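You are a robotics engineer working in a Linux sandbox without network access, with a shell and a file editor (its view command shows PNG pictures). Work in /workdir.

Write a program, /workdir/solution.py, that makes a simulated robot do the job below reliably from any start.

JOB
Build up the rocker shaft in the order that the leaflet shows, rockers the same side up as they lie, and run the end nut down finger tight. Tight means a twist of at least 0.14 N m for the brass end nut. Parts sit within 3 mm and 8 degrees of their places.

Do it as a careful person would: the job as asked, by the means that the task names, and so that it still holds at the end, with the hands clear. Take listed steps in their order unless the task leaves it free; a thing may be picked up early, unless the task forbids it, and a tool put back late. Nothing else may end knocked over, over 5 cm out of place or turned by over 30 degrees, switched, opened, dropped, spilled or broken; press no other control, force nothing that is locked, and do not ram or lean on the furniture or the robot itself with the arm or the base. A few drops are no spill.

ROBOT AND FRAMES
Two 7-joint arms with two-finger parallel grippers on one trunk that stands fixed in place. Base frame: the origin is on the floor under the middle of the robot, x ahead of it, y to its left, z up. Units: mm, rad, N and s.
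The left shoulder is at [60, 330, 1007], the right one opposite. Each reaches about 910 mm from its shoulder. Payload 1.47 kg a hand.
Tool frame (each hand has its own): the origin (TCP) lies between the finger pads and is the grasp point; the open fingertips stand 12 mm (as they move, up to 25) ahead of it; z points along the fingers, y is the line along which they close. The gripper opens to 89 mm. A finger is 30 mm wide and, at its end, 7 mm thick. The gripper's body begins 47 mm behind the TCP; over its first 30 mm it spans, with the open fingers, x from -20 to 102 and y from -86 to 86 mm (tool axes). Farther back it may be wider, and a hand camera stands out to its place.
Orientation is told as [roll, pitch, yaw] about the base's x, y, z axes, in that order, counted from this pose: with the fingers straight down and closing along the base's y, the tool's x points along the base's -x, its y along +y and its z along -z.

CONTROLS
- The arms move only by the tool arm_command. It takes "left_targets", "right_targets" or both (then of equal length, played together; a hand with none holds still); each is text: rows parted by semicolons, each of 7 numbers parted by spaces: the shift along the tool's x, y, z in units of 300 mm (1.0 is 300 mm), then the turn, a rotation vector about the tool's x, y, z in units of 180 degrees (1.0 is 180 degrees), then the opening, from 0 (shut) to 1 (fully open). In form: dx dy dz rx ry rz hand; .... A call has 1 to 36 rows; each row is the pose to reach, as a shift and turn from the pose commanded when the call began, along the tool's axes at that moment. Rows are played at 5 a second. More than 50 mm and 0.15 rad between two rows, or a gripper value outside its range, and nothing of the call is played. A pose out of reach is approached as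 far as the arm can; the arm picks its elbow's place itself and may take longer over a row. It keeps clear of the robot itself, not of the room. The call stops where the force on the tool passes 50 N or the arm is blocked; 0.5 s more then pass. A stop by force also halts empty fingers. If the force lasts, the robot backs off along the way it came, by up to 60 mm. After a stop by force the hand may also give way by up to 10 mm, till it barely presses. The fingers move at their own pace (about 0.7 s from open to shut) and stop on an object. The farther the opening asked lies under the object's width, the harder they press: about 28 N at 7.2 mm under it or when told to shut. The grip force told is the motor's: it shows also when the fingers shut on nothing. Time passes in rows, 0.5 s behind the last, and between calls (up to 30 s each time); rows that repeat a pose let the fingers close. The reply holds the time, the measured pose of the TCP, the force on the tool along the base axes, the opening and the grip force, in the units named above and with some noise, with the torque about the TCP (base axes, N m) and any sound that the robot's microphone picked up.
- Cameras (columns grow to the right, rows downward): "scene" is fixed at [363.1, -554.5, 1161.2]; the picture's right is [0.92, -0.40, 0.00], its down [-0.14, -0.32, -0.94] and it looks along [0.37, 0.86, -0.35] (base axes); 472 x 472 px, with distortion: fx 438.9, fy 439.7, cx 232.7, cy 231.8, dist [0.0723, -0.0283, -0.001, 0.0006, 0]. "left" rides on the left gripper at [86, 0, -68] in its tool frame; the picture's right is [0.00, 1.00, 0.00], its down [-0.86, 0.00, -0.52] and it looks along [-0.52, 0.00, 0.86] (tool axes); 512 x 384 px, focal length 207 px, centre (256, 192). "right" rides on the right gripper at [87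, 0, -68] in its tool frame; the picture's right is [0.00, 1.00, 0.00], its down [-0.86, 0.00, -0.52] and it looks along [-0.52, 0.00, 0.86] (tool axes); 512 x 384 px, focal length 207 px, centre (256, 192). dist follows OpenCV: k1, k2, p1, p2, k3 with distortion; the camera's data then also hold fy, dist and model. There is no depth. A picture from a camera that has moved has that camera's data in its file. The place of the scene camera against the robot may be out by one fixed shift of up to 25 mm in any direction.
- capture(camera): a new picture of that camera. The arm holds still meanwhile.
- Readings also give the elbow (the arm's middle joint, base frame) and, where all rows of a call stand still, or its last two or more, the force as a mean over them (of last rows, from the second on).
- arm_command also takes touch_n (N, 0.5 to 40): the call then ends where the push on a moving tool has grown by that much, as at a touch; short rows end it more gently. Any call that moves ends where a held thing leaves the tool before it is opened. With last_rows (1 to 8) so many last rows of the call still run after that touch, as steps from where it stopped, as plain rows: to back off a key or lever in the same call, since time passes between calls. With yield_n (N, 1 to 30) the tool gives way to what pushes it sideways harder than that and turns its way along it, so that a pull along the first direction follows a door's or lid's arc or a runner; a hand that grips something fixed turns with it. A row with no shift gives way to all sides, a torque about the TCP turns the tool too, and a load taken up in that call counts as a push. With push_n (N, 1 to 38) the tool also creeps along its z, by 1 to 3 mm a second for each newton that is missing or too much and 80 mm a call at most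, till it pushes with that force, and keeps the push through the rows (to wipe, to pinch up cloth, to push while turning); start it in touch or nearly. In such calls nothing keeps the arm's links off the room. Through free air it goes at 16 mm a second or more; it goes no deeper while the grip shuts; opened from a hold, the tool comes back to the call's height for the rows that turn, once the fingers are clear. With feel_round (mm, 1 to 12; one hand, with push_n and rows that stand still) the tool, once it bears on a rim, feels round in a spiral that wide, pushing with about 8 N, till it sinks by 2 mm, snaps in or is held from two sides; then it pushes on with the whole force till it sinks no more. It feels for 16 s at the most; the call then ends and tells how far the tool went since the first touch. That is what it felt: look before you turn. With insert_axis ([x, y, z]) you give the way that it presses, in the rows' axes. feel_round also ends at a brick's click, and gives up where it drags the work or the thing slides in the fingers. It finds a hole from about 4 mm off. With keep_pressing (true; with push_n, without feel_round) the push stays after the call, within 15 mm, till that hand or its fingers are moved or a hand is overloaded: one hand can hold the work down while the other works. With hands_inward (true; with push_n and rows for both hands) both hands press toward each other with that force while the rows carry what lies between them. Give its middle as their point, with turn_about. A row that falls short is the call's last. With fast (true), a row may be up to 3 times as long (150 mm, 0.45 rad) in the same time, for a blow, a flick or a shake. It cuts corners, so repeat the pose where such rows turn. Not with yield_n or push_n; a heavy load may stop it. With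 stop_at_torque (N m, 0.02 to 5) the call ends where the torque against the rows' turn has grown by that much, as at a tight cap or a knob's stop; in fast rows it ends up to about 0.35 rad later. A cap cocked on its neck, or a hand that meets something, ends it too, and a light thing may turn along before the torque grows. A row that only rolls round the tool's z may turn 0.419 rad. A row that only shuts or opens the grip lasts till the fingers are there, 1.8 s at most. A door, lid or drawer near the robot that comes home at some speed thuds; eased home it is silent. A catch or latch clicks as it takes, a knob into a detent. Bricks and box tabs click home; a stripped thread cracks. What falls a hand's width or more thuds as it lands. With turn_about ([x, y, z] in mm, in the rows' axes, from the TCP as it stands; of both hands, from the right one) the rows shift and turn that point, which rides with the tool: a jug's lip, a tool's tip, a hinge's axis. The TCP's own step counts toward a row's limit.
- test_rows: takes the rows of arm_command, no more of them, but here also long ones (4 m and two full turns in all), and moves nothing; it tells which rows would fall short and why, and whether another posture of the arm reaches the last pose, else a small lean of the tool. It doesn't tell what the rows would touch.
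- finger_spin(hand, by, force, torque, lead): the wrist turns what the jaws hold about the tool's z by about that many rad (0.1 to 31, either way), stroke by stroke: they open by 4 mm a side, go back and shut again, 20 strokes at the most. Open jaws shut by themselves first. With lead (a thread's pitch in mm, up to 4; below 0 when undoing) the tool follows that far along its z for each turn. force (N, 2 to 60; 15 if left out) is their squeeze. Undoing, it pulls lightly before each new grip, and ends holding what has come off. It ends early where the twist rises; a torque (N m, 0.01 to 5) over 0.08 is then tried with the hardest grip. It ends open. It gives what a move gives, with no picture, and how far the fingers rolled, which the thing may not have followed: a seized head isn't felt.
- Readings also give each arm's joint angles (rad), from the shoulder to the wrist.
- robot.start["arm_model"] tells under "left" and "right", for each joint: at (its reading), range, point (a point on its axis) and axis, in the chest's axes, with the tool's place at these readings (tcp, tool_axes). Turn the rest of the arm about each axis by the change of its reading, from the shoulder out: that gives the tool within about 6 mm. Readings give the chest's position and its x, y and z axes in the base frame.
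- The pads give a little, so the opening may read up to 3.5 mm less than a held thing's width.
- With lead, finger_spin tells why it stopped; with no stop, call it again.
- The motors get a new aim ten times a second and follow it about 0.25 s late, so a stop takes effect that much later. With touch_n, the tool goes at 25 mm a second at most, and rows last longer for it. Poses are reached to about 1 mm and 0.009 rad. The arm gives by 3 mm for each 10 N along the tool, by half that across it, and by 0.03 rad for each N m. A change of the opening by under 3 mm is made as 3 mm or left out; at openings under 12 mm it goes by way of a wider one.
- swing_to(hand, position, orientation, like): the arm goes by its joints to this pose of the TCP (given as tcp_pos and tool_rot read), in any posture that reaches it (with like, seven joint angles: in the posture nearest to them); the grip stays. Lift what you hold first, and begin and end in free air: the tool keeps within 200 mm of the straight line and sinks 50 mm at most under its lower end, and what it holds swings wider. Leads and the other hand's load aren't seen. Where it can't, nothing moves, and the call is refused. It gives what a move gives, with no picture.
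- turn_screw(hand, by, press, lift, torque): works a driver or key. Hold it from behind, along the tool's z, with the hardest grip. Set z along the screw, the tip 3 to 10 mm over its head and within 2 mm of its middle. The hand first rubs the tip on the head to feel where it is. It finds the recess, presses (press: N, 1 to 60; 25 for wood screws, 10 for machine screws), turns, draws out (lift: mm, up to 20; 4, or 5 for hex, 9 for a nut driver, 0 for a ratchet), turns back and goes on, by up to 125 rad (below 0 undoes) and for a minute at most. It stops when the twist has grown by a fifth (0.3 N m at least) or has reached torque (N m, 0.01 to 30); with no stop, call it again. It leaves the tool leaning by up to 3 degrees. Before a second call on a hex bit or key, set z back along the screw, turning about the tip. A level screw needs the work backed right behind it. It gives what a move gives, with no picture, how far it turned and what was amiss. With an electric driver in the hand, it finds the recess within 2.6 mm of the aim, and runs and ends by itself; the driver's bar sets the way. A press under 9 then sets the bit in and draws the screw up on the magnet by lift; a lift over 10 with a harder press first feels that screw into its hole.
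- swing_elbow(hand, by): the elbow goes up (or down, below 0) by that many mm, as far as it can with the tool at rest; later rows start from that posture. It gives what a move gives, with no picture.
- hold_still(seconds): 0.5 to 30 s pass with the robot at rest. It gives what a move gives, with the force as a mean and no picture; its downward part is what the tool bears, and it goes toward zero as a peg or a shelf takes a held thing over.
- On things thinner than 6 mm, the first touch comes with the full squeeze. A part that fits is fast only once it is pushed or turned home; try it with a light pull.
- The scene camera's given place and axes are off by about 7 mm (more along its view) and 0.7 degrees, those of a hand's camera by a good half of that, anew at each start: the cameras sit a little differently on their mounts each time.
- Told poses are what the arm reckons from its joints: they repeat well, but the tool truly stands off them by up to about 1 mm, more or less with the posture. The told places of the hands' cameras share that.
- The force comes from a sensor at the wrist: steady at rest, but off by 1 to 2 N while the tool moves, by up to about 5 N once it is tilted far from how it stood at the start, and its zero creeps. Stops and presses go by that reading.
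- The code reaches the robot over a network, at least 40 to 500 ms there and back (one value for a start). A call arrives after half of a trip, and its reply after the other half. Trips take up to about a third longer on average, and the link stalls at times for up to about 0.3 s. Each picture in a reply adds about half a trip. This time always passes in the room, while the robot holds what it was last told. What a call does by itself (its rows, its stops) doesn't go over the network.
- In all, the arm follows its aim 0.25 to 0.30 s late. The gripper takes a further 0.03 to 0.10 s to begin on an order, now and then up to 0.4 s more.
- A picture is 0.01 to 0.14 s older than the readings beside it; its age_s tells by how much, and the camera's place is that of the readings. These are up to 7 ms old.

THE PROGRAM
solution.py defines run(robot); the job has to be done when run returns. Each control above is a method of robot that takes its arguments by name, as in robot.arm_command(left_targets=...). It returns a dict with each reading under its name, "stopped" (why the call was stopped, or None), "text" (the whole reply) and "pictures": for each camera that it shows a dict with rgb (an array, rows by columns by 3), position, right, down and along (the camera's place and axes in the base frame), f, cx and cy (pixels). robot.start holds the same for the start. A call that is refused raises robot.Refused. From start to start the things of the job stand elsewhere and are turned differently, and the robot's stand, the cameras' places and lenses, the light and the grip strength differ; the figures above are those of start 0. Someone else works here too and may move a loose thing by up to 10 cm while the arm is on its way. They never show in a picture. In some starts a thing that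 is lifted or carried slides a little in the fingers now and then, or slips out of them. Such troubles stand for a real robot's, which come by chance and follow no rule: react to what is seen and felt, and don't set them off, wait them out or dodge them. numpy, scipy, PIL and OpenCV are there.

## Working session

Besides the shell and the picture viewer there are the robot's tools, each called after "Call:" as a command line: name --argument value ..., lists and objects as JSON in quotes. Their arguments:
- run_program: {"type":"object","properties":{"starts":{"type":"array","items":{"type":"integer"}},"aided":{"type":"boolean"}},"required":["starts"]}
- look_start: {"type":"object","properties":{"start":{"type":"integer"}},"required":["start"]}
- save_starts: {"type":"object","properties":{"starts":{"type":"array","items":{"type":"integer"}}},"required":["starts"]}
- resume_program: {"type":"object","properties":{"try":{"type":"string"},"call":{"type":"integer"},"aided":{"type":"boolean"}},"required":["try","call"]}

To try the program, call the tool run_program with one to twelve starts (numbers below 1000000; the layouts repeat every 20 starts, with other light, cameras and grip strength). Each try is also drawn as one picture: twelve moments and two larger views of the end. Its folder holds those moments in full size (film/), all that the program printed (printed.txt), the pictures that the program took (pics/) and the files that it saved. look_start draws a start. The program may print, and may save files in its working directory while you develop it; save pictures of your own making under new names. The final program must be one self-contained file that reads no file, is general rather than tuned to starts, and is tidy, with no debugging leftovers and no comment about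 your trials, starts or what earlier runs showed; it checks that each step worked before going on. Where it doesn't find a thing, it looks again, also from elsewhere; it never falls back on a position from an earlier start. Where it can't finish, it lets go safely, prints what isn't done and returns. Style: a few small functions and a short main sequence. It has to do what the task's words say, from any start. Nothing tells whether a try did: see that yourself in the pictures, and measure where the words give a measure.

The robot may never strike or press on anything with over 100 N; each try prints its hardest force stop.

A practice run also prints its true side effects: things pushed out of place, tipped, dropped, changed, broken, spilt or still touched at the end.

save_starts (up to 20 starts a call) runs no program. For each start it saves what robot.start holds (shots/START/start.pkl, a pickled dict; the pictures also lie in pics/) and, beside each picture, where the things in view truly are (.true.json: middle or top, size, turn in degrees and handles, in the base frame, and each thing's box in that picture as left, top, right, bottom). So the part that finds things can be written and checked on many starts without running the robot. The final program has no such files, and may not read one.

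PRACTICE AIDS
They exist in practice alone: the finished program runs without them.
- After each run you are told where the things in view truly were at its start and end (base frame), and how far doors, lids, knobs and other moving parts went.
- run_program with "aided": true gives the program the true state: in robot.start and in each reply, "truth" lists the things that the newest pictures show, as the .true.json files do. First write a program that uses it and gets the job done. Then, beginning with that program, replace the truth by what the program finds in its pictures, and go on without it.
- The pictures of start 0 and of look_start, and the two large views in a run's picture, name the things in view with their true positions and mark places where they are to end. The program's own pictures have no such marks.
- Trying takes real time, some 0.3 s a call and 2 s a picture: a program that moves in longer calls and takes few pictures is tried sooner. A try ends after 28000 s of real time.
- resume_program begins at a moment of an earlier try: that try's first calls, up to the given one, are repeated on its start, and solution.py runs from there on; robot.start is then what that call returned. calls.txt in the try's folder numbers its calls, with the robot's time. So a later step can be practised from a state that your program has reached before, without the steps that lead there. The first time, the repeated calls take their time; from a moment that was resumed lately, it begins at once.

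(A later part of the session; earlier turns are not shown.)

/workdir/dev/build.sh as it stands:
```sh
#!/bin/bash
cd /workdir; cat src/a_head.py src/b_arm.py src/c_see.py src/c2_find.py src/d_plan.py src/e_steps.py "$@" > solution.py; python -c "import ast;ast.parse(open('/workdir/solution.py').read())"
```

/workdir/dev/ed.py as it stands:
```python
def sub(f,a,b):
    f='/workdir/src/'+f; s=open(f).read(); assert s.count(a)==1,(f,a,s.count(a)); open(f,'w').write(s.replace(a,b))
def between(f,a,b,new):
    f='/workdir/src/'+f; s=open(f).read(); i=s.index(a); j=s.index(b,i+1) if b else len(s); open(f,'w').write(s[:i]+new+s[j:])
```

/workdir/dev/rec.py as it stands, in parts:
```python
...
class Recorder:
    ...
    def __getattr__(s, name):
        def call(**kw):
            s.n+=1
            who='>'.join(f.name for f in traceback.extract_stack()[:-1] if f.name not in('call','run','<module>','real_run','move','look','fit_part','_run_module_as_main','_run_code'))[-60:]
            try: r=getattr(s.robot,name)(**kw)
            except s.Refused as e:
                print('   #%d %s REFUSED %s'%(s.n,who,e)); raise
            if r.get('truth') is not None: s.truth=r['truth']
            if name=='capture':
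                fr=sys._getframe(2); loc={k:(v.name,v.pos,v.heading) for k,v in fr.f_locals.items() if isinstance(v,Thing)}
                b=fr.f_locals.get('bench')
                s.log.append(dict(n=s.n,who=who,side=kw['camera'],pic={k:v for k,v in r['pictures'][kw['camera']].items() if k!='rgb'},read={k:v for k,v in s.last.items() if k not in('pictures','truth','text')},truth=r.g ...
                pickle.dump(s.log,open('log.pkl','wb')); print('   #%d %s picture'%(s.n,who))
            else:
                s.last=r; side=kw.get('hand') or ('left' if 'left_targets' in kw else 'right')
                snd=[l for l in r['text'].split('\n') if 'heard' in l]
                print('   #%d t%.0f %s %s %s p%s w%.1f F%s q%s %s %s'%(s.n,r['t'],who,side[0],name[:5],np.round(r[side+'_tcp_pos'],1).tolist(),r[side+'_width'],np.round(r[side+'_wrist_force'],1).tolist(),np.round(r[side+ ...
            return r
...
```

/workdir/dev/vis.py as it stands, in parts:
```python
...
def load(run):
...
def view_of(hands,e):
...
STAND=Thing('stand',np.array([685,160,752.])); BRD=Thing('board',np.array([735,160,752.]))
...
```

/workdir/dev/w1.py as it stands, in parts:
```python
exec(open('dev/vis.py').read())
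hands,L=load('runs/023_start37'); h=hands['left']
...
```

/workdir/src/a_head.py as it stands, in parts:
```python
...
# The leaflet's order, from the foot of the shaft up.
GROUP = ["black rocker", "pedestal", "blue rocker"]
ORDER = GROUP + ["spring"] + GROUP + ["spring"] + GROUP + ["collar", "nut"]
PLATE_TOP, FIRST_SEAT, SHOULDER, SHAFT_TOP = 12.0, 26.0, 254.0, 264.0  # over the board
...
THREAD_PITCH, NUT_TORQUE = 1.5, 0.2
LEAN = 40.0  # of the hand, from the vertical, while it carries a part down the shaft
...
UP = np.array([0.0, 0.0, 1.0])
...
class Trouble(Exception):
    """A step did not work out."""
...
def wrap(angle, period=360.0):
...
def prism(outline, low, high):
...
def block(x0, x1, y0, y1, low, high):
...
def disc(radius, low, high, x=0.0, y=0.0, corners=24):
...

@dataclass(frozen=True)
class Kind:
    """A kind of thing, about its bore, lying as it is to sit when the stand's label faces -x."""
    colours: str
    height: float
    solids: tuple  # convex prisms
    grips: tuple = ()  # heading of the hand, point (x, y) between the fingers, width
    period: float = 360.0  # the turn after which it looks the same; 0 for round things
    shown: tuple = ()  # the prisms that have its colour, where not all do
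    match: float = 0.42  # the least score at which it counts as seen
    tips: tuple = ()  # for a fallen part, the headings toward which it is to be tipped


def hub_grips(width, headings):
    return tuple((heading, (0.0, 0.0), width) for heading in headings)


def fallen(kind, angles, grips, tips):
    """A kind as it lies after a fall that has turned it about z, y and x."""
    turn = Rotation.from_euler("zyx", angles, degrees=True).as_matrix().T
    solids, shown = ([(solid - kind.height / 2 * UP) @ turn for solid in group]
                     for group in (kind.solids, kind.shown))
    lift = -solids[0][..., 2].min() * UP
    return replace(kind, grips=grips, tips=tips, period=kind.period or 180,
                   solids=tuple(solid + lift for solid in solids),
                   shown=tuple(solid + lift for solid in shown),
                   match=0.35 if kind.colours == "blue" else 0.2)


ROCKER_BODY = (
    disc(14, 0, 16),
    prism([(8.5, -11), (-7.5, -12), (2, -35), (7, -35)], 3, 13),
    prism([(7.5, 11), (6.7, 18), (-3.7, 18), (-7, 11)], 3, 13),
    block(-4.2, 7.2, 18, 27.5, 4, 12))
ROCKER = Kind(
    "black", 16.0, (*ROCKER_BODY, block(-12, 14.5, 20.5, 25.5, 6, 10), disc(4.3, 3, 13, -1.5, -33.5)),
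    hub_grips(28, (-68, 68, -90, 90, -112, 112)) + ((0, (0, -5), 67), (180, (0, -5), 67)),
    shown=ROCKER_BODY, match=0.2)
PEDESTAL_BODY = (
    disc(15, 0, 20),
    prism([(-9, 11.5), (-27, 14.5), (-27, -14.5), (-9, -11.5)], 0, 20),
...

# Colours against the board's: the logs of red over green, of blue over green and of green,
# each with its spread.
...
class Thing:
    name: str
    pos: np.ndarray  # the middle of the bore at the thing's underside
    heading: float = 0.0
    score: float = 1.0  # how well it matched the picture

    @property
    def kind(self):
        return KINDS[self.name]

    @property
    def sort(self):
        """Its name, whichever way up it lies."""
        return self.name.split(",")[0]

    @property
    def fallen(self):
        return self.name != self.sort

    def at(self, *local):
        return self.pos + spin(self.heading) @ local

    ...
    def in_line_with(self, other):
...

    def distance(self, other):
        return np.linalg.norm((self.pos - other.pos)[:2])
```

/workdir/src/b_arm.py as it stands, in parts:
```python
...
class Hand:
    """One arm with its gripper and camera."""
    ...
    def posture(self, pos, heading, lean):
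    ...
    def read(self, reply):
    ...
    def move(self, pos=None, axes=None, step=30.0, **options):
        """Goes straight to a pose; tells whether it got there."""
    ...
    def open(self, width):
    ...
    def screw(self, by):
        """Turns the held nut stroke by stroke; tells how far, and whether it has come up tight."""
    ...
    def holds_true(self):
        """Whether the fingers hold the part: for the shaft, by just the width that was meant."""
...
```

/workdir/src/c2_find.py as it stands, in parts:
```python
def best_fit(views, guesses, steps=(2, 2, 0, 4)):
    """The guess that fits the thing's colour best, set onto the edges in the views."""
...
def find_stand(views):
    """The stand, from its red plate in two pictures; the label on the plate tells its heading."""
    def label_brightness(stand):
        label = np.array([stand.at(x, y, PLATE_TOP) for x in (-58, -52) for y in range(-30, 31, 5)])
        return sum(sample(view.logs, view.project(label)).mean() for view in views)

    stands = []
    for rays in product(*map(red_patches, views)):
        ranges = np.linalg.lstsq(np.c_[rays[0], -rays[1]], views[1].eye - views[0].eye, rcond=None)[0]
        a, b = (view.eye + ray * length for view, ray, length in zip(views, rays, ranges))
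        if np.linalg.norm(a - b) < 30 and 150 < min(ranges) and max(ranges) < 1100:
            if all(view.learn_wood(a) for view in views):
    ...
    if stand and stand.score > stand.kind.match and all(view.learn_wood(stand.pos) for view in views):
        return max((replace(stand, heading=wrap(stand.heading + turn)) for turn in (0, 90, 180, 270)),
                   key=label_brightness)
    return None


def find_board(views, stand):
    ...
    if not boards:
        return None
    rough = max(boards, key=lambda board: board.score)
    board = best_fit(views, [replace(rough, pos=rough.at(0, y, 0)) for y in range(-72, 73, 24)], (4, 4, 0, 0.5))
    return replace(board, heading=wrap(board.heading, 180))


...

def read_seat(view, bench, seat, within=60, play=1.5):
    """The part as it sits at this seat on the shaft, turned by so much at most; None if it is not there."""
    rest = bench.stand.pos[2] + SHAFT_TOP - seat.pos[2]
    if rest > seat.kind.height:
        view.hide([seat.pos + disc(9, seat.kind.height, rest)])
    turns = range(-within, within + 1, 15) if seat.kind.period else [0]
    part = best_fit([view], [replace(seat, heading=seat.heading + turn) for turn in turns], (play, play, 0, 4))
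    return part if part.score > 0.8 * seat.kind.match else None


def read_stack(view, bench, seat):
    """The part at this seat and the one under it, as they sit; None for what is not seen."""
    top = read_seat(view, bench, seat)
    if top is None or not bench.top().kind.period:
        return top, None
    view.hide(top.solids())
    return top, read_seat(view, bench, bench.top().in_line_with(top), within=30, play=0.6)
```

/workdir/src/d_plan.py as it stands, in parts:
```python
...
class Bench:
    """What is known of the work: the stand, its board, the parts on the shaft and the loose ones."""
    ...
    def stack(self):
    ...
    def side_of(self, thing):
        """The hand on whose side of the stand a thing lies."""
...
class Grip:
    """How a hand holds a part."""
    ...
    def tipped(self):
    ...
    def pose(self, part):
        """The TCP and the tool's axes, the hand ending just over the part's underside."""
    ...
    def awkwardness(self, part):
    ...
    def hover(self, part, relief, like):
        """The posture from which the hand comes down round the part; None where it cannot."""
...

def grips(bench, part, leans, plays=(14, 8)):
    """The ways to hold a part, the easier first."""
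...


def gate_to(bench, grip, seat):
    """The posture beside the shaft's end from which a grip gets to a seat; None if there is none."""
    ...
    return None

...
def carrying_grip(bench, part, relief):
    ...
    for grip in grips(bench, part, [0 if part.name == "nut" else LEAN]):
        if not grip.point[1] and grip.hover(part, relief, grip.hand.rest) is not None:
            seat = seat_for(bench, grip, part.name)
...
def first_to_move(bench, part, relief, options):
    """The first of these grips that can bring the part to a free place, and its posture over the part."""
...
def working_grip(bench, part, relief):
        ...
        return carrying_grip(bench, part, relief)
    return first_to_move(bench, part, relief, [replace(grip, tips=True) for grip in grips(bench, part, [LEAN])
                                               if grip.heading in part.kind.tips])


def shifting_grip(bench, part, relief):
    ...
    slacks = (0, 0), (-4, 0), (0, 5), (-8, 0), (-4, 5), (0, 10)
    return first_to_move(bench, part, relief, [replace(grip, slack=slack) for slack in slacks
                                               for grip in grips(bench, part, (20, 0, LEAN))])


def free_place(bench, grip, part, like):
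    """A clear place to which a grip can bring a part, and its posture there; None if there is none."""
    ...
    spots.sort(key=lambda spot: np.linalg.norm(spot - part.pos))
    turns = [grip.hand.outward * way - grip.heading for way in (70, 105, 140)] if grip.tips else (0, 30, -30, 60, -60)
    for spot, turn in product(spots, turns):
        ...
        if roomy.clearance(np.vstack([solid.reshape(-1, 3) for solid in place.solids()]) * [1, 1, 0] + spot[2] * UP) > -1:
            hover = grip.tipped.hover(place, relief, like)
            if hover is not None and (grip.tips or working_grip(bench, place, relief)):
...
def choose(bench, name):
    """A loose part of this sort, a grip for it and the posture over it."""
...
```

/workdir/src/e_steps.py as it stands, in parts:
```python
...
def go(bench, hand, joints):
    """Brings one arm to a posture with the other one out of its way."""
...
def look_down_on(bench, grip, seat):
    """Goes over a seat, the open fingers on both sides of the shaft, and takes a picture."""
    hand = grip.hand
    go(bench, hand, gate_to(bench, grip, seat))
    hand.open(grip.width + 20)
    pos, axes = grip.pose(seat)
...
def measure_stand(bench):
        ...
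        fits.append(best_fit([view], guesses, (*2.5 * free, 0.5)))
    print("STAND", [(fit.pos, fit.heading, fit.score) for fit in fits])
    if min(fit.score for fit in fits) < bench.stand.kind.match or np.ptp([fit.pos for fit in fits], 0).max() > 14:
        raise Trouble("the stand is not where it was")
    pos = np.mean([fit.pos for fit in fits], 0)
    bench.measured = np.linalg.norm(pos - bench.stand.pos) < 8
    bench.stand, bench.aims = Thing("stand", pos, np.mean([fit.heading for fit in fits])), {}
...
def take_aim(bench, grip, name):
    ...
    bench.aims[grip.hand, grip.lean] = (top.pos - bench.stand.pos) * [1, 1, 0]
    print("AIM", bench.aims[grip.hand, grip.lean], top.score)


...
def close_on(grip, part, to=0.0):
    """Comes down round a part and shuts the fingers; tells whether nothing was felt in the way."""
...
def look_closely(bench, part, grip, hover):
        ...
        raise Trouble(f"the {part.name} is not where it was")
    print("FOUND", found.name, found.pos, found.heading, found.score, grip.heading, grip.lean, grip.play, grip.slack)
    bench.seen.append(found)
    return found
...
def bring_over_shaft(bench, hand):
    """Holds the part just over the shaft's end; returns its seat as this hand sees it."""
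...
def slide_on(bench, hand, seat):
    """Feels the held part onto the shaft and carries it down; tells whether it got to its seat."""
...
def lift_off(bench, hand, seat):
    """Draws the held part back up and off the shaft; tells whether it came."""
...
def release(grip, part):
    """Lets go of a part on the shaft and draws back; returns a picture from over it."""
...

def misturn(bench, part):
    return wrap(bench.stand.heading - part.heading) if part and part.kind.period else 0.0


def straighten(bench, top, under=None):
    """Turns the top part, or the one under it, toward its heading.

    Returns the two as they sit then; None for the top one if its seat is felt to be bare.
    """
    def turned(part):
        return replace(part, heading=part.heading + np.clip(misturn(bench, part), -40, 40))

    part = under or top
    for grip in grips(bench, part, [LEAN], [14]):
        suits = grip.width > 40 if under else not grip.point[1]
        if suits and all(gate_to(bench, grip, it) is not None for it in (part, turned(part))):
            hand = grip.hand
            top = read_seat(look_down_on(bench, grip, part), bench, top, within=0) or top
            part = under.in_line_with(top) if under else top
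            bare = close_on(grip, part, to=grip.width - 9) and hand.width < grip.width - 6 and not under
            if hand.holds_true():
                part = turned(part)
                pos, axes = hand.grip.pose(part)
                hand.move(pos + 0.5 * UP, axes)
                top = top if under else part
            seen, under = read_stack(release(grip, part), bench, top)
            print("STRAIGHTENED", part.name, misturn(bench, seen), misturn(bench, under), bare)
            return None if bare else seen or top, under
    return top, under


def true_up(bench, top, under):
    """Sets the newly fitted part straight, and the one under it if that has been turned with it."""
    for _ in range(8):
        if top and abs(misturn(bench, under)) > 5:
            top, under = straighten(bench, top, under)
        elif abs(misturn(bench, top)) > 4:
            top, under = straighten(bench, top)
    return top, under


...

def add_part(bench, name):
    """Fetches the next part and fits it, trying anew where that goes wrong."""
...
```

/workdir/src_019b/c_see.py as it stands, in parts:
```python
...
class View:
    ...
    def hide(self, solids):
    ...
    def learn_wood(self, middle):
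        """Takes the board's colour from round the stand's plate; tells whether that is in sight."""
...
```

```bash
cd /workdir; cp -r src src_023; cat > /tmp/e.py <<'EOF'
exec(open('dev/ed.py').read())
between('a_head.py','@dataclass(frozen=True)\nclass Kind','# Colours against','''@dataclass(frozen=True)
class Kind:
    """A kind of thing, about its bore, lying as it is to sit when the stand's label faces -x.

    A grip is the heading of the hand, the point (x, y) between the fingers and the width there.
    """
    colours: str
    height: float
    solids: tuple  # convex prisms
    grips: tuple = ()  # that take it onto the shaft or, where it has fallen over, tip it upright
    spare_grips: tuple = ()  # that only do to shift it
    period: float = 360.0  # the turn after which it looks the same; 0 for round things
    shown: tuple = ()  # the prisms that have its colour, where not all do
    match: float = 0.42  # the least score at which it counts as seen


def grips_at(width, headings, point=(0.0, 0.0)):
    return tuple((heading, point, width) for heading in headings)


def fallen(kind, angles, grips, spare_grips):
    """A kind as it lies after a fall that has turned it about z, y and x."""
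    turn = Rotation.from_euler("zyx", angles, degrees=True).as_matrix().T
    solids, shown = ([(solid - kind.height / 2 * UP) @ turn for solid in group]
                     for group in (kind.solids, kind.shown))
    lift = -solids[0][..., 2].min() * UP
    return replace(kind, grips=grips, spare_grips=spare_grips, period=kind.period or 180,
                   solids=tuple(solid + lift for solid in solids),
                   shown=tuple(solid + lift for solid in shown),
                   match=0.35 if kind.colours == "blue" else 0.2)


ROCKER_BODY = (
    disc(14, 0, 16),
    prism([(8.5, -11), (-7.5, -12), (2, -35), (7, -35)], 3, 13),
    prism([(7.5, 11), (6.7, 18), (-3.7, 18), (-7, 11)], 3, 13),
    block(-4.2, 7.2, 18, 27.5, 4, 12))
ROCKER_STEEL = block(-12, 14.5, 20.5, 25.5, 6, 10), disc(4.3, 3, 13, -1.5, -33.5)
ROCKER = Kind("black", 16.0, ROCKER_BODY + ROCKER_STEEL, grips_at(28, (-68, 68, -90, 90, -112, 112)),
              grips_at(67, (0, 180), (0, -5)), shown=ROCKER_BODY, match=0.2)
ROCKER_FALLS = {
    "upside down": ((0, 180, 0), ROCKER.spare_grips, ROCKER.grips),
    "pad down": ((0, -90, 14), grips_at(67, [0], (0, -5)), grips_at(16, (-90, 90))),
    "pad up": ((180, -90, -11), grips_at(67, [0], (0, 5)), grips_at(16, (-90, 90)))}
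PEDESTAL = (
    disc(15, 0, 20),
    prism([(-9, 11.5), (-27, 14.5), (-27, -14.5), (-9, -11.5)], 0, 20),
    block(-34, -27, -27, 27, 0, 20))
SPRING = Kind("brass", 30.0, (disc(12.5, 0, 30),), grips_at(25, range(-180, 180, 15)), period=0,
              shown=(disc(12.2, 2, 27.5),))
PLATE = prism([(70, 65), (65, 70), (-65, 70), (-70, 65), (-70, -65), (-65, -70), (65, -70), (70, -65)],
              0, PLATE_TOP - 1)
BOARD = block(-150, 150, -326, 326, -4, 0)
RAILS = block(-140, 140, 312, 326, 0, 12), block(-140, 140, -326, -312, 0, 12)
KINDS = {
    "black rocker": ROCKER,
    "blue rocker": replace(ROCKER, colours="blue", match=0.42),
    "pedestal": Kind("grey", 20.0, PEDESTAL, grips_at(49, (-90, 90), (-9.5, 0)),
                     grips_at(30, (0, 180, 155, -155)), shown=tuple(solid[1:] for solid in PEDESTAL)),
    "spring": SPRING,
    "spring, on its side": fallen(SPRING, (0, 90, 0), grips_at(25, (0, 180)), grips_at(30, (-90, 90))),
    "collar": Kind("bronze", 10.0, (disc(15.5, 0, 10),), grips_at(31, range(-180, 180, 15)), period=0),
    "nut": Kind("brass", 12.0, (disc(15, 0, 12, corners=6),), grips_at(26, range(-180, 180, 60)), period=60),
    "foot": Kind("grey", 1.0, (disc(19.8, 0, 1),), period=0, match=0.3),
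    "stand": Kind("red grey", PLATE_TOP, (PLATE, disc(20, 0, FIRST_SEAT), disc(9, 0, SHAFT_TOP)),
                  period=90, shown=(PLATE,), match=0.22),
    "board": Kind("wood", 0.0, (BOARD, *RAILS), period=180, shown=(BOARD,), match=0.1),
}
KINDS.update({f"{name}, {lie}": fallen(KINDS[name], *fall)
              for name in ("black rocker", "blue rocker") for lie, fall in ROCKER_FALLS.items()})

''')
sub('a_head.py','''    def at(self, *local):''','''    @property
    def aligned(self):
        """Whether its heading on the shaft matters."""
        return self.kind.period == 360

    def at(self, *local):''')
sub('a_head.py','''    def distance(self, other):''','''    def turned(self, by):
        return replace(self, heading=self.heading + by)

    def distance(self, other):''')

between('c2_find.py','def read_seat(',None,'''def read_seat(view, bench, seat, within=60, play=1.5):
    """The part as it sits at this seat on the shaft, turned by so much at most; None if it is not there."""
    rest = bench.stand.pos[2] + SHAFT_TOP - seat.pos[2]
    if rest > seat.kind.height:
        view.hide([seat.pos + disc(9, seat.kind.height, rest)])
    turns = range(-within, within + 1, 15) if seat.kind.period else [0]
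    part = best_fit([view], [seat.turned(turn) for turn in turns], (play, play, 0, 4))
    return part if part.score > 0.8 * seat.kind.match else None


def read_stack(view, bench, seat):
    """The part at this seat and the rocker or pedestal close under it; None for what is not seen."""
    top = cover = read_seat(view, bench, seat)
    for part in reversed(bench.stack() if top else []):
        view.hide(cover.solids())
        cover = part.in_line_with(top)
        if part.aligned and seat.pos[2] - part.pos[2] < 35:
            return top, read_seat(view, bench, cover, within=30, play=0.6)
    return top, None


''')
sub('c2_find.py','''        return max((replace(stand, heading=wrap(stand.heading + turn)) for turn in (0, 90, 180, 270)),
                   key=label_brightness)
''','''        stand = max(map(stand.turned, (0, 90, 180, 270)), key=label_brightness)
        return replace(stand, heading=wrap(stand.heading))
''')
sub('c2_find.py','''    board = best_fit(views, [replace(rough, pos=rough.at(0, y, 0)) for y in range(-72, 73, 24)], (4, 4, 0, 0.5))
''','''    guesses = [replace(rough, pos=rough.at(0, y, 0)) for y in range(-72, 73, 24)]
    board = best_fit(views, guesses, (4, 4, 0, 0.5))
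''')

between('d_plan.py','def grips(bench','def gate_to','''def grips(bench, part, leans, plays=(14, 8), spare=False):
    """The ways to hold a part, the easier first."""
    choice = part.kind.grips + (part.kind.spare_grips if spare else ())
    found = [Grip(hand, *grip, lean, play) for hand, grip, lean, play
             in product(bench.hands, choice, leans, plays)]
    return sorted(found, key=lambda grip: (grip.hand is not bench.side_of(part), -grip.play,
                                           grip.awkwardness(part)))


''')
sub('d_plan.py','''        if not grip.point[1] and grip.hover(part, relief, grip.hand.rest) is not None:''','''        if grip.hover(part, relief, grip.hand.rest) is not None:''')
sub('d_plan.py','''    return first_to_move(bench, part, relief, [replace(grip, tips=True) for grip in grips(bench, part, [LEAN])
                                               if grip.heading in part.kind.tips])
''','''    options = [replace(grip, tips=True) for grip in grips(bench, part, [LEAN])]
    return first_to_move(bench, part, relief, options)
''')
sub('d_plan.py','''    return first_to_move(bench, part, relief, [replace(grip, slack=slack) for slack in slacks
                                               for grip in grips(bench, part, (20, 0, LEAN))])
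''','''    options = [replace(grip, slack=slack) for slack in slacks
               for grip in grips(bench, part, (20, 0, LEAN), spare=True)]
    return first_to_move(bench, part, relief, options)
''')
between('d_plan.py','    turns = [grip.hand.outward * way','            hover = grip.tipped.hover','''    turns = [0, 30, -30, 60, -60]
    if grip.tips:
        turns = [grip.hand.outward * way - grip.heading for way in (70, 105, 140)]
    for spot, turn in product(spots, turns):
        place = Thing(part.name, spot, bench.stand.heading + turn)
        corners = np.vstack([solid.reshape(-1, 3) for solid in place.solids()])
        if roomy.under(corners).max() < spot[2] + 1:
''')

f='e_steps.py'
sub(f,'''    print("STAND", [(fit.pos, fit.heading, fit.score) for fit in fits])
    if min(fit.score for fit in fits) < bench.stand.kind.match or np.ptp([fit.pos for fit in fits], 0).max() > 14:
        raise Trouble("the stand is not where it was")
    pos = np.mean([fit.pos for fit in fits], 0)
''','''    places = np.array([fit.pos for fit in fits])
    if min(fit.score for fit in fits) < bench.stand.kind.match or np.ptp(places, 0).max() > 14:
        raise Trouble("the stand is not where it was")
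    pos = places.mean(0)
''')
sub(f,'''    print("AIM", bench.aims[grip.hand, grip.lean], top.score)
''','')
sub(f,'''    print("FOUND", found.name, found.pos, found.heading, found.score, grip.heading, grip.lean, grip.play, grip.slack)
''','')
sub(f,'''    go(bench, hand, gate_to(bench, grip, seat))
''','''    go(bench, hand, seat and gate_to(bench, grip, seat))
''')
between(f,'def misturn(','def add_part','''def misturn(bench, part):
    """By how much a part on the shaft has yet to be turned."""
    return wrap(bench.stand.heading - part.heading) if part and part.aligned else 0.0


def straighten(bench, top, under=None):
    """Turns the top part, or the one under it, toward its heading.

    Returns the two as they sit then; None for the top one if its seat is felt to be bare.
    """
    def righted(part):
        return part.turned(np.clip(misturn(bench, part), -40, 40))

    part = under or top
    for grip in grips(bench, part, [LEAN], [14], spare=bool(under)):
        passes_top = not under or grip.width > 40
        if passes_top and all(gate_to(bench, grip, it) is not None for it in (part, righted(part))):
            hand = grip.hand
            top = read_seat(look_down_on(bench, grip, part), bench, top, within=0) or top
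            part = under.in_line_with(top) if under else top
            bare = close_on(grip, part, to=grip.width - 9) and hand.width < grip.width - 6 and not under
            if hand.holds_true():
                part = righted(part)
                pos, axes = hand.grip.pose(part)
                hand.move(pos + 0.5 * UP, axes)
                top = top if under else part
            seen, under = read_stack(release(grip, part), bench, top)
            return None if bare else seen or top, under
    return top, under


def true_up(bench, top, under):
    """Sets the newly fitted part straight, and the one under it; tells whether both sit right then."""
    for _ in range(8):
        if top and abs(misturn(bench, under)) > 5:
            top, under = straighten(bench, top, under)
        elif abs(misturn(bench, top)) > 4:
            top, under = straighten(bench, top)
    if not top:
        raise Trouble("the part fell beside the shaft")
    return max(abs(misturn(bench, top)), abs(misturn(bench, under))) < 8


def fit_part(bench, hand):
    """Puts the held part on the shaft, turned as the leaflet shows; tells whether it sits straight."""
    grip, name = hand.grip, hand.load.name
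    seat = bring_over_shaft(bench, hand)
    carried = slide_on(bench, hand, seat)
    if not carried and lift_off(bench, hand, seat):
        del bench.aims[hand, LEAN]
        raise Trouble(f"the {name} did not go down the shaft")
    top, under = read_stack(release(grip, seat), bench, seat)
    if carried and top:
        bench.aims[hand, LEAN] += (top.pos - seat.pos) / 2
    else:
        top, under = straighten(bench, top or seat)
    return true_up(bench, top, under)


def run_down(hand, seat):
    """Sets the held nut on the thread and turns it down; tells whether it has come up tight."""
    low, axes = hand.grip.pose(seat)
    hand.move(low + 4 * UP, axes, step=1.5, touch_n=3)
    rise = hand.pos[2] - low[2]
    for _ in range(8):
        if hand.width < hand.grip.width - 3 or rise > SHAFT_TOP - SHOULDER + 2.3:
            break
        rolled, tight = hand.screw(10)
        rise -= THREAD_PITCH * rolled / (2 * np.pi)
        if tight:
            return rise < 4
        hand.move(low + max(rise, 0.5) * UP)
    return False


def fit_nut(bench, hand):
    """Runs the held nut down tight; tells whether the rocker under it still sits straight."""
    grip = hand.grip
    seat = bring_over_shaft(bench, hand)
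    tight = run_down(hand, seat)
    if not tight:
        hand.open(0)
        if lift_off(bench, hand, seat):
            raise Trouble("the nut did not take the thread")
    top, under = read_stack(release(grip, seat), bench, seat)
    if not top or not tight:
        raise Trouble("the nut is not tight on the shaft")
    return true_up(bench, top, under)


''')
EOF
python /tmp/e.py
cat > dev/log.py <<'EOF'
# ---- dev logging
def _wrap(name,after):
    fn=globals()[name]
    def w(*a,**k):
        r=fn(*a,**k); after(r,*a,**k); return r
    w.__name__=name; globals()[name]=w
_wrap('look_closely',lambda f,b,p,g,h: print("FOUND",f.name,f.pos,f.heading,f.score,g.heading,g.lean,g.play,g.slack,'' if g.carries else 'SHIFT'))
def _seated(r,v,b,seat):
    top,under=r
    if sys._getframe(2).f_code.co_name=='straighten': print("STRAIGHTENED",seat.name,misturn(b,top),misturn(b,under))
    else: print("SEATED",seat.name,top and (top.pos-seat.pos,misturn(b,top),top.score),misturn(b,under))
_wrap('read_stack',_seated)
_screw=Hand.screw
def _s(h,by):
    r=_screw(h,by); print('SPIN rolled',round(r[0],1),r[1]); return r
Hand.screw=_s
EOF
sed -i "s/not in('call','run',/not in('w','_s','<genexpr>','call','run',/" dev/rec.py
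dev/build.sh dev/rec.py dev/log.py
cat > dev/w3.py <<'EOF'
# reading of the top rocker after the nut; far pedestal plan
exec(open('dev/vis.py').read())
for run in sorted(glob.glob('runs/023_*')):
    hands,L=load(run)
    for e in L[:2]: view_of(hands,e).learn_wood(STAND.pos)
    e=L[-1]; b=Bench(list(hands.values()),STAND,BRD); b.fitted=ORDER[:-1]
    n,p,hd=e['things']['part']; b.stand=replace(STAND,pos=np.r_[685,160,p[2]-SHOULDER])
    top,under=read_stack(view_of(hands,e),b,Thing(n,p,hd))
    print(run,e['who'][-20:],top and round(top.score,2),under and (under.name,round(under.heading,1),round(under.score,2)),[t['yaw']+90 for t in e['truth'] if t['name'][:3]=='blu' and t['centre'][2]>980])
b=Bench(list(hands.values()),STAND,BRD); b.fitted=ORDER[:9]
b.seen=[Thing('pedestal',np.array([790.5,309.1,752]),-5.4)]
t=time.time(); part,g,hv=choose(b,'pedestal'); print(g.hand.side,g.heading,g.lean,g.carries,g.slack,hv,time.time()-t,free_place(b,g,part,hv))
for h in hands.values():
    print([h.posture(h.home,-i*h.outward,l) is not None for i,l in ((40, 30), (10, 30), (60, 10), (20, 0), (40, 20))])
EOF
python dev/w3.py
```

```text
runs/023_start12 part>fit_nut>release 0.56 ('blue rocker', np.float64(2.4), np.float64(0.72)) [0.0]
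runs/023_start24 part>fit_nut>release 0.59 ('blue rocker', np.float64(0.6), np.float64(0.81)) [-2.0]
runs/023_start28 part>fit_nut>release 0.65 ('blue rocker', np.float64(5.0), np.float64(0.61)) [4.0]
runs/023_start29 part>fit_nut>release 0.55 ('blue rocker', np.float64(3.2), np.float64(0.79)) [1.0]
runs/023_start3 part>fit_nut>release 0.52 ('blue rocker', np.float64(1.0), np.float64(0.78)) [-1.0]
runs/023_start30 part>fit_nut>release 0.55 ('blue rocker', np.float64(1.2), np.float64(0.73)) [-2.0]
runs/023_start31 part>fit_nut>release 0.44 ('blue rocker', np.float64(-0.2), np.float64(0.78)) [-3.0]
runs/023_start33 part>fit_nut>release 0.42 ('blue rocker', np.float64(0.2), np.float64(0.77)) [-2.0]
runs/023_start34 part>fit_nut>release 0.51 ('blue rocker', np.float64(2.4), np.float64(0.77)) [0.0]
runs/023_start35 part>fit_nut>release 0.48 ('blue rocker', np.float64(0.8), np.float64(0.78)) [-2.0]
runs/023_start36 part>fit_nut>release 0.41 ('blue rocker', np.float64(-1.4), np.float64(0.78)) [-3.0]
runs/023_start37 part>fit_nut>release 0.43 ('blue rocker', np.float64(2.2), np.float64(0.77)) [-1.0]
left 0 20 False (0, 0) [ 0.16  0.76 -0.2   1.35  0.24  0.7   2.93] 0.6445648670196533 (Thing(name='pedestal', pos=array([725., 300., 752.]), heading=0.0, score=1.0), array([ 0.45,  0.58, -0.47,  1.72,  0.4 ,  0.58,  2.93]))
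[True, True, True, True, True]
[True, True, True, True, True]
```

```bash
cd /workdir; cat > /tmp/e.py <<'EOF'
exec(open('dev/ed.py').read())
sub('e_steps.py','''    if not top or not tight:
        raise Trouble("the nut is not tight on the shaft")
    return true_up(bench, top, under)
''','''    if not tight:
        raise Trouble("the nut is not tight on the shaft")
    return true_up(bench, top or seat, under)
''')
EOF
python /tmp/e.py
cat > dev/x4.py <<'EOF'
# ---- dev test: leave the top rocker turned before the nut, so that the last check has work to do
_fn=fit_nut; _ap=add_part
def add_part(bench,name):
    if name=='nut':
        rocker=bench.stack()[-2]; grip=[g for g in grips(bench,rocker,[LEAN],[14],True) if g.width>40 and gate_to(bench,g,rocker) is not None][0]
        look_down_on(bench,grip,rocker); close_on(grip,rocker,to=58); to=rocker.turned(np.random.default_rng().choice([-14,-10,10,14]))
        grip.hand.move(*grip.hand.grip.pose(to)); release(grip,to); print('SPOILT',to.heading)
    _ap(bench,name)
EOF
dev/build.sh dev/rec.py dev/log.py dev/x4.py
```

```text
(no output)
```

Call:
run_program --starts '[38,39,40,41,42,43]' --aided true

```text
start 38: the program ran to its end; ended at 946 s after 414 calls; force stops 0; side effects: none; picture: runs/024_start38/film.png
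truly, at the start (base frame, mm): black exhaust rocker middle [692.0, 405.0, 760.0], turned -82.0 degrees; alloy pedestal middle [700.0, 304.0, 762.0], turned -86.0 degrees; blue inlet rocker middle [767.0, -110.0, 760.0], turned -85.0 degrees; yellow spacer spring middle [620.0, -20.0, 767.0], turned -90.0 degrees; black exhaust rocker middle [621.0, 410.0, 760.0], turned -96.0 degrees; alloy pedestal middle [780.0, 311.0, 762.0], turned -95.0 degrees; blue inlet rocker middle [691.0, -105.0, 760.0], turned -98.0 degrees; yellow spacer spring middle [690.0, -20.0, 767.0], turned -90.0 degrees; black exhaust rocker middle [766.0, 410.0, 760.0], turned -94.0 degrees; alloy pedestal middle [620.0, 305.0, 762.0], turned -90.0 degrees; blue inlet rocker middle [622.0, -110.0, 760.0], turned -86.0 degrees; bronze thrust collar middle [765.0, -10.0, 757.0], turned -90.0 degrees; brass end nut middle [645.0, 45.0, 758.0], turned -90.0 degrees; rocker shaft stand middle [685.0, 160.0, 884.0], turned -90.0 degrees
truly, at the end (base frame, mm): black exhaust rocker middle [687.0, 155.0, 868.0], turned -91.0 degrees; alloy pedestal middle [676.0, 160.0, 886.0], turned -90.0 degrees; blue inlet rocker middle [686.0, 156.0, 986.0], turned -91.0 degrees; yellow spacer spring middle [686.0, 160.0, 845.0], turned -90.0 degrees; black exhaust rocker middle [687.0, 155.0, 786.0], turned -93.0 degrees; alloy pedestal middle [676.0, 160.0, 968.0], turned -90.0 degrees; blue inlet rocker middle [687.0, 155.0, 904.0], turned -92.0 degrees; yellow spacer spring middle [685.0, 160.0, 927.0], turned -91.0 degrees; black exhaust rocker middle [687.0, 155.0, 950.0], turned -92.0 degrees; alloy pedestal middle [676.0, 160.0, 804.0], turned -89.0 degrees; blue inlet rocker middle [687.0, 155.0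, 822.0], turned -92.0 degrees; bronze thrust collar middle [685.0, 160.0, 999.0], turned -90.0 degrees; brass end nut middle [686.0, 160.0, 1012.0], turned -88.0 degrees; rocker shaft stand middle [686.0, 160.0, 884.0], turned -90.0 degrees

start 39: the program ran to its end; ended at 901 s after 356 calls; force stops 0; side effects: none; picture: runs/024_start39/film.png
truly, at the start (base frame, mm): black exhaust rocker middle [692.0, 405.0, 760.0], turned -82.0 degrees; alloy pedestal middle [700.0, 304.0, 762.0], turned -86.0 degrees; blue inlet rocker middle [767.0, -110.0, 760.0], turned -85.0 degrees; yellow spacer spring middle [620.0, -20.0, 767.0], turned -90.0 degrees; black exhaust rocker middle [621.0, 410.0, 760.0], turned -96.0 degrees; alloy pedestal middle [780.0, 311.0, 762.0], turned -95.0 degrees; blue inlet rocker middle [691.0, -105.0, 760.0], turned -98.0 degrees; yellow spacer spring middle [690.0, -20.0, 767.0], turned -90.0 degrees; black exhaust rocker middle [766.0, 410.0, 760.0], turned -94.0 degrees; alloy pedestal middle [620.0, 305.0, 762.0], turned -90.0 degrees; blue inlet rocker middle [622.0, -110.0, 760.0], turned -86.0 degrees; bronze thrust collar middle [765.0, -10.0, 757.0], turned -90.0 degrees; brass end nut middle [645.0, 45.0, 758.0], turned -90.0 degrees
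truly, at the end (base frame, mm): black exhaust rocker middle [688.0, 155.0, 868.0], turned -92.0 degrees; alloy pedestal middle [677.0, 159.0, 886.0], turned -89.0 degrees; blue inlet rocker middle [688.0, 155.0, 986.0], turned -91.0 degrees; yellow spacer spring middle [687.0, 159.0, 845.0], turned -90.0 degrees; black exhaust rocker middle [688.0, 155.0, 786.0], turned -93.0 degrees; alloy pedestal middle [677.0, 159.0, 968.0], turned -89.0 degrees; blue inlet rocker middle [688.0, 155.0, 904.0], turned -91.0 degrees; yellow spacer spring middle [687.0, 159.0, 927.0], turned -90.0 degrees; black exhaust rocker middle [687.0, 155.0, 950.0], turned -92.0 degrees; alloy pedestal middle [677.0, 159.0, 804.0], turned -90.0 degrees; blue inlet rocker middle [688.0, 155.0, 822.0], turned -92.0 degrees; bronze thrust collar middle [686.0, 160.0, 999.0], turned -88.0 degrees; brass end nut middle [686.0, 159.0, 1012.0], turned -87.0 degrees; rocker shaft stand middle [686.0, 159.0, 884.0], turned -90.0 degrees

start 40: the program ran to its end; ended at 889 s after 389 calls; force stops 0; side effects: none; picture: runs/024_start40/film.png
truly, at the start (base frame, mm): black exhaust rocker middle [692.0, 406.0, 760.0], turned -82.0 degrees; alloy pedestal middle [700.0, 304.0, 762.0], turned -86.0 degrees; blue inlet rocker middle [767.0, -109.0, 760.0], turned -85.0 degrees; yellow spacer spring middle [620.0, -20.0, 767.0], turned -90.0 degrees; black exhaust rocker middle [621.0, 410.0, 760.0], turned -96.0 degrees; alloy pedestal middle [780.0, 311.0, 762.0], turned -95.0 degrees; blue inlet rocker middle [691.0, -105.0, 760.0], turned -98.0 degrees; yellow spacer spring middle [690.0, -20.0, 767.0], turned -90.0 degrees; black exhaust rocker middle [766.0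, 410.0, 760.0], turned -94.0 degrees; alloy pedestal middle [620.0, 305.0, 762.0], turned -90.0 degrees; blue inlet rocker middle [622.0, -109.0, 760.0], turned -86.0 degrees; bronze thrust collar middle [765.0, -10.0, 757.0], turned -90.0 degrees; brass end nut middle [645.0, 45.0, 758.0], turned -90.0 degrees; rocker shaft stand middle [685.0, 160.0, 884.0], turned -90.0 degrees; rocker job board middle [735.0, 160.0, 752.0], turned -90.0 degrees
truly, at the end (base frame, mm): black exhaust rocker middle [686.0, 155.0, 868.0], turned -92.0 degrees; alloy pedestal middle [676.0, 160.0, 886.0], turned -90.0 degrees; blue inlet rocker middle [687.0, 155.0, 986.0], turned -92.0 degrees; yellow spacer spring middle [685.0, 159.0, 845.0], turned -90.0 degrees; black exhaust rocker middle [687.0, 156.0, 786.0], turned -92.0 degrees; alloy pedestal middle [676.0, 160.0, 968.0], turned -91.0 degrees; blue inlet rocker middle [687.0, 155.0, 904.0], turned -92.0 degrees; yellow spacer spring middle [685.0, 160.0, 927.0], turned -89.0 degrees; black exhaust rocker middle [686.0, 155.0, 950.0], turned -93.0 degrees; alloy pedestal middle [676.0, 160.0, 804.0], turned -90.0 degrees; blue inlet rocker middle [687.0, 156.0, 822.0], turned -90.0 degrees; bronze thrust collar middle [685.0, 160.0, 999.0], turned -92.0 degrees; brass end nut middle [685.0, 160.0, 1012.0], turned -88.0 degrees; rocker shaft stand middle [685.0, 160.0, 884.0], turned -90.0 degrees

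start 41: the program ran to its end; ended at 86 s after 52 calls; force stops 2, the hardest at 50 N; side effects: none; picture: runs/024_start41/film.png
truly, at the start (base frame, mm): black exhaust rocker middle [692.0, 405.0, 760.0], turned -82.0 degrees; alloy pedestal middle [700.0, 304.0, 762.0], turned -86.0 degrees; blue inlet rocker middle [767.0, -110.0, 760.0], turned -85.0 degrees; yellow spacer spring middle [620.0, -20.0, 767.0], turned -90.0 degrees; black exhaust rocker middle [621.0, 410.0, 760.0], turned -96.0 degrees; alloy pedestal middle [780.0, 311.0, 762.0], turned -95.0 degrees; blue inlet rocker middle [691.0, -105.0, 760.0], turned -98.0 degrees; yellow spacer spring middle [690.0, -20.0, 767.0], turned -90.0 degrees; black exhaust rocker middle [766.0, 410.0, 760.0], turned -94.0 degrees; alloy pedestal middle [620.0, 305.0, 762.0], turned -90.0 degrees; blue inlet rocker middle [622.0, -110.0, 760.0], turned -86.0 degrees; bronze thrust collar middle [765.0, -10.0, 757.0], turned -90.0 degrees; brass end nut middle [645.0, 45.0, 758.0], turned -90.0 degrees; rocker shaft stand middle [685.0, 160.0, 884.0], turned -90.0 degrees
truly, at the end (base frame, mm): black exhaust rocker middle [692.0, 405.0, 760.0], turned -82.0 degrees; alloy pedestal middle [701.0, 304.0, 762.0], turned -86.0 degrees; blue inlet rocker middle [767.0, -110.0, 760.0], turned -85.0 degrees; yellow spacer spring middle [620.0, -20.0, 767.0], turned -90.0 degrees; black exhaust rocker middle [621.0, 410.0, 760.0], turned -96.0 degrees; alloy pedestal middle [781.0, 311.0, 762.0], turned -95.0 degrees; blue inlet rocker middle [691.0, -105.0, 760.0], turned -98.0 degrees; yellow spacer spring middle [690.0, -20.0, 767.0], turned -90.0 degrees; black exhaust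 rocker middle [766.0, 410.0, 760.0], turned -94.0 degrees; alloy pedestal middle [620.0, 305.0, 762.0], turned -90.0 degrees; blue inlet rocker middle [622.0, -110.0, 760.0], turned -86.0 degrees; bronze thrust collar middle [765.0, -10.0, 757.0], turned -90.0 degrees; brass end nut middle [645.0, 45.0, 758.0], turned -90.0 degrees; rocker shaft stand middle [692.0, 154.0, 884.0], turned -84.0 degrees

start 42: the program ran to its end; ended at 871 s after 354 calls; force stops 0; side effects: none; picture: runs/024_start42/film.png
truly, at the start (base frame, mm): black exhaust rocker middle [692.0, 405.0, 760.0], turned -82.0 degrees; alloy pedestal middle [700.0, 304.0, 762.0], turned -86.0 degrees; blue inlet rocker middle [767.0, -110.0, 760.0], turned -85.0 degrees; yellow spacer spring middle [620.0, -20.0, 767.0], turned -90.0 degrees; black exhaust rocker middle [621.0, 410.0, 760.0], turned -96.0 degrees; alloy pedestal middle [780.0, 311.0, 762.0], turned -95.0 degrees; blue inlet rocker middle [691.0, -105.0, 760.0], turned -98.0 degrees; yellow spacer spring middle [690.0, -20.0, 767.0], turned -90.0 degrees; black exhaust rocker middle [766.0, 410.0, 760.0], turned -94.0 degrees; alloy pedestal middle [620.0, 305.0, 762.0], turned -90.0 degrees; blue inlet rocker middle [622.0, -110.0, 760.0], turned -86.0 degrees; bronze thrust collar middle [765.0, -10.0, 757.0], turned -90.0 degrees; brass end nut middle [645.0, 45.0, 758.0], turned -90.0 degrees; rocker shaft stand middle [685.0, 160.0, 884.0], turned -90.0 degrees
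truly, at the end (base frame, mm): black exhaust rocker middle [686.0, 155.0, 868.0], turned -94.0 degrees; alloy pedestal middle [675.0, 160.0, 886.0], turned -89.0 degrees; blue inlet rocker middle [686.0, 156.0, 986.0], turned -93.0 degrees; yellow spacer spring middle [684.0, 160.0, 845.0], turned -90.0 degrees; black exhaust rocker middle [686.0, 155.0, 786.0], turned -92.0 degrees; alloy pedestal middle [675.0, 160.0, 968.0], turned -90.0 degrees; blue inlet rocker middle [686.0, 156.0, 904.0], turned -91.0 degrees; yellow spacer spring middle [684.0, 159.0, 927.0], turned -90.0 degrees; black exhaust rocker middle [686.0, 156.0, 950.0], turned -94.0 degrees; alloy pedestal middle [675.0, 159.0, 804.0], turned -90.0 degrees; blue inlet rocker middle [686.0, 156.0, 822.0], turned -91.0 degrees; bronze thrust collar middle [685.0, 160.0, 999.0], turned -92.0 degrees; brass end nut middle [685.0, 160.0, 1012.0], turned -87.0 degrees; rocker shaft stand middle [685.0, 160.0, 884.0], turned -90.0 degrees

start 43: the program ran to its end; ended at 951 s after 381 calls; force stops 0; side effects: none; picture: runs/024_start43/film.png
truly, at the start (base frame, mm): black exhaust rocker middle [692.0, 405.0, 760.0], turned -82.0 degrees; alloy pedestal middle [700.0, 304.0, 762.0], turned -86.0 degrees; blue inlet rocker middle [767.0, -110.0, 760.0], turned -85.0 degrees; yellow spacer spring middle [620.0, -20.0, 767.0], turned -90.0 degrees; black exhaust rocker middle [621.0, 410.0, 760.0], turned -96.0 degrees; alloy pedestal middle [780.0, 311.0, 762.0], turned -95.0 degrees; blue inlet rocker middle [691.0, -105.0, 760.0], turned -98.0 degrees; yellow spacer spring middle [690.0, -20.0, 767.0], turned -90.0 degrees; black exhaust rocker middle [766.0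, 410.0, 760.0], turned -94.0 degrees; alloy pedestal middle [620.0, 305.0, 762.0], turned -90.0 degrees; blue inlet rocker middle [622.0, -110.0, 760.0], turned -86.0 degrees; bronze thrust collar middle [765.0, -10.0, 757.0], turned -90.0 degrees; brass end nut middle [645.0, 45.0, 758.0], turned -90.0 degrees; rocker shaft stand middle [685.0, 160.0, 884.0], turned -90.0 degrees
truly, at the end (base frame, mm): black exhaust rocker middle [687.0, 155.0, 868.0], turned -89.0 degrees; alloy pedestal middle [676.0, 159.0, 886.0], turned -89.0 degrees; blue inlet rocker middle [685.0, 154.0, 986.0], turned -106.0 degrees; yellow spacer spring middle [685.0, 159.0, 845.0], turned -89.0 degrees; black exhaust rocker middle [686.0, 154.0, 786.0], turned -93.0 degrees; alloy pedestal middle [675.0, 159.0, 968.0], turned -89.0 degrees; blue inlet rocker middle [686.0, 154.0, 904.0], turned -92.0 degrees; yellow spacer spring middle [685.0, 158.0, 927.0], turned -89.0 degrees; black exhaust rocker middle [687.0, 155.0, 950.0], turned -91.0 degrees; alloy pedestal middle [676.0, 159.0, 804.0], turned -89.0 degrees; blue inlet rocker middle [687.0, 154.0, 822.0], turned -92.0 degrees; bronze thrust collar middle [685.0, 159.0, 999.0], turned -104.0 degrees; brass end nut middle [685.0, 159.0, 1012.0], turned -88.0 degrees; rocker shaft stand middle [685.0, 159.0, 884.0], turned -90.0 degrees
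```

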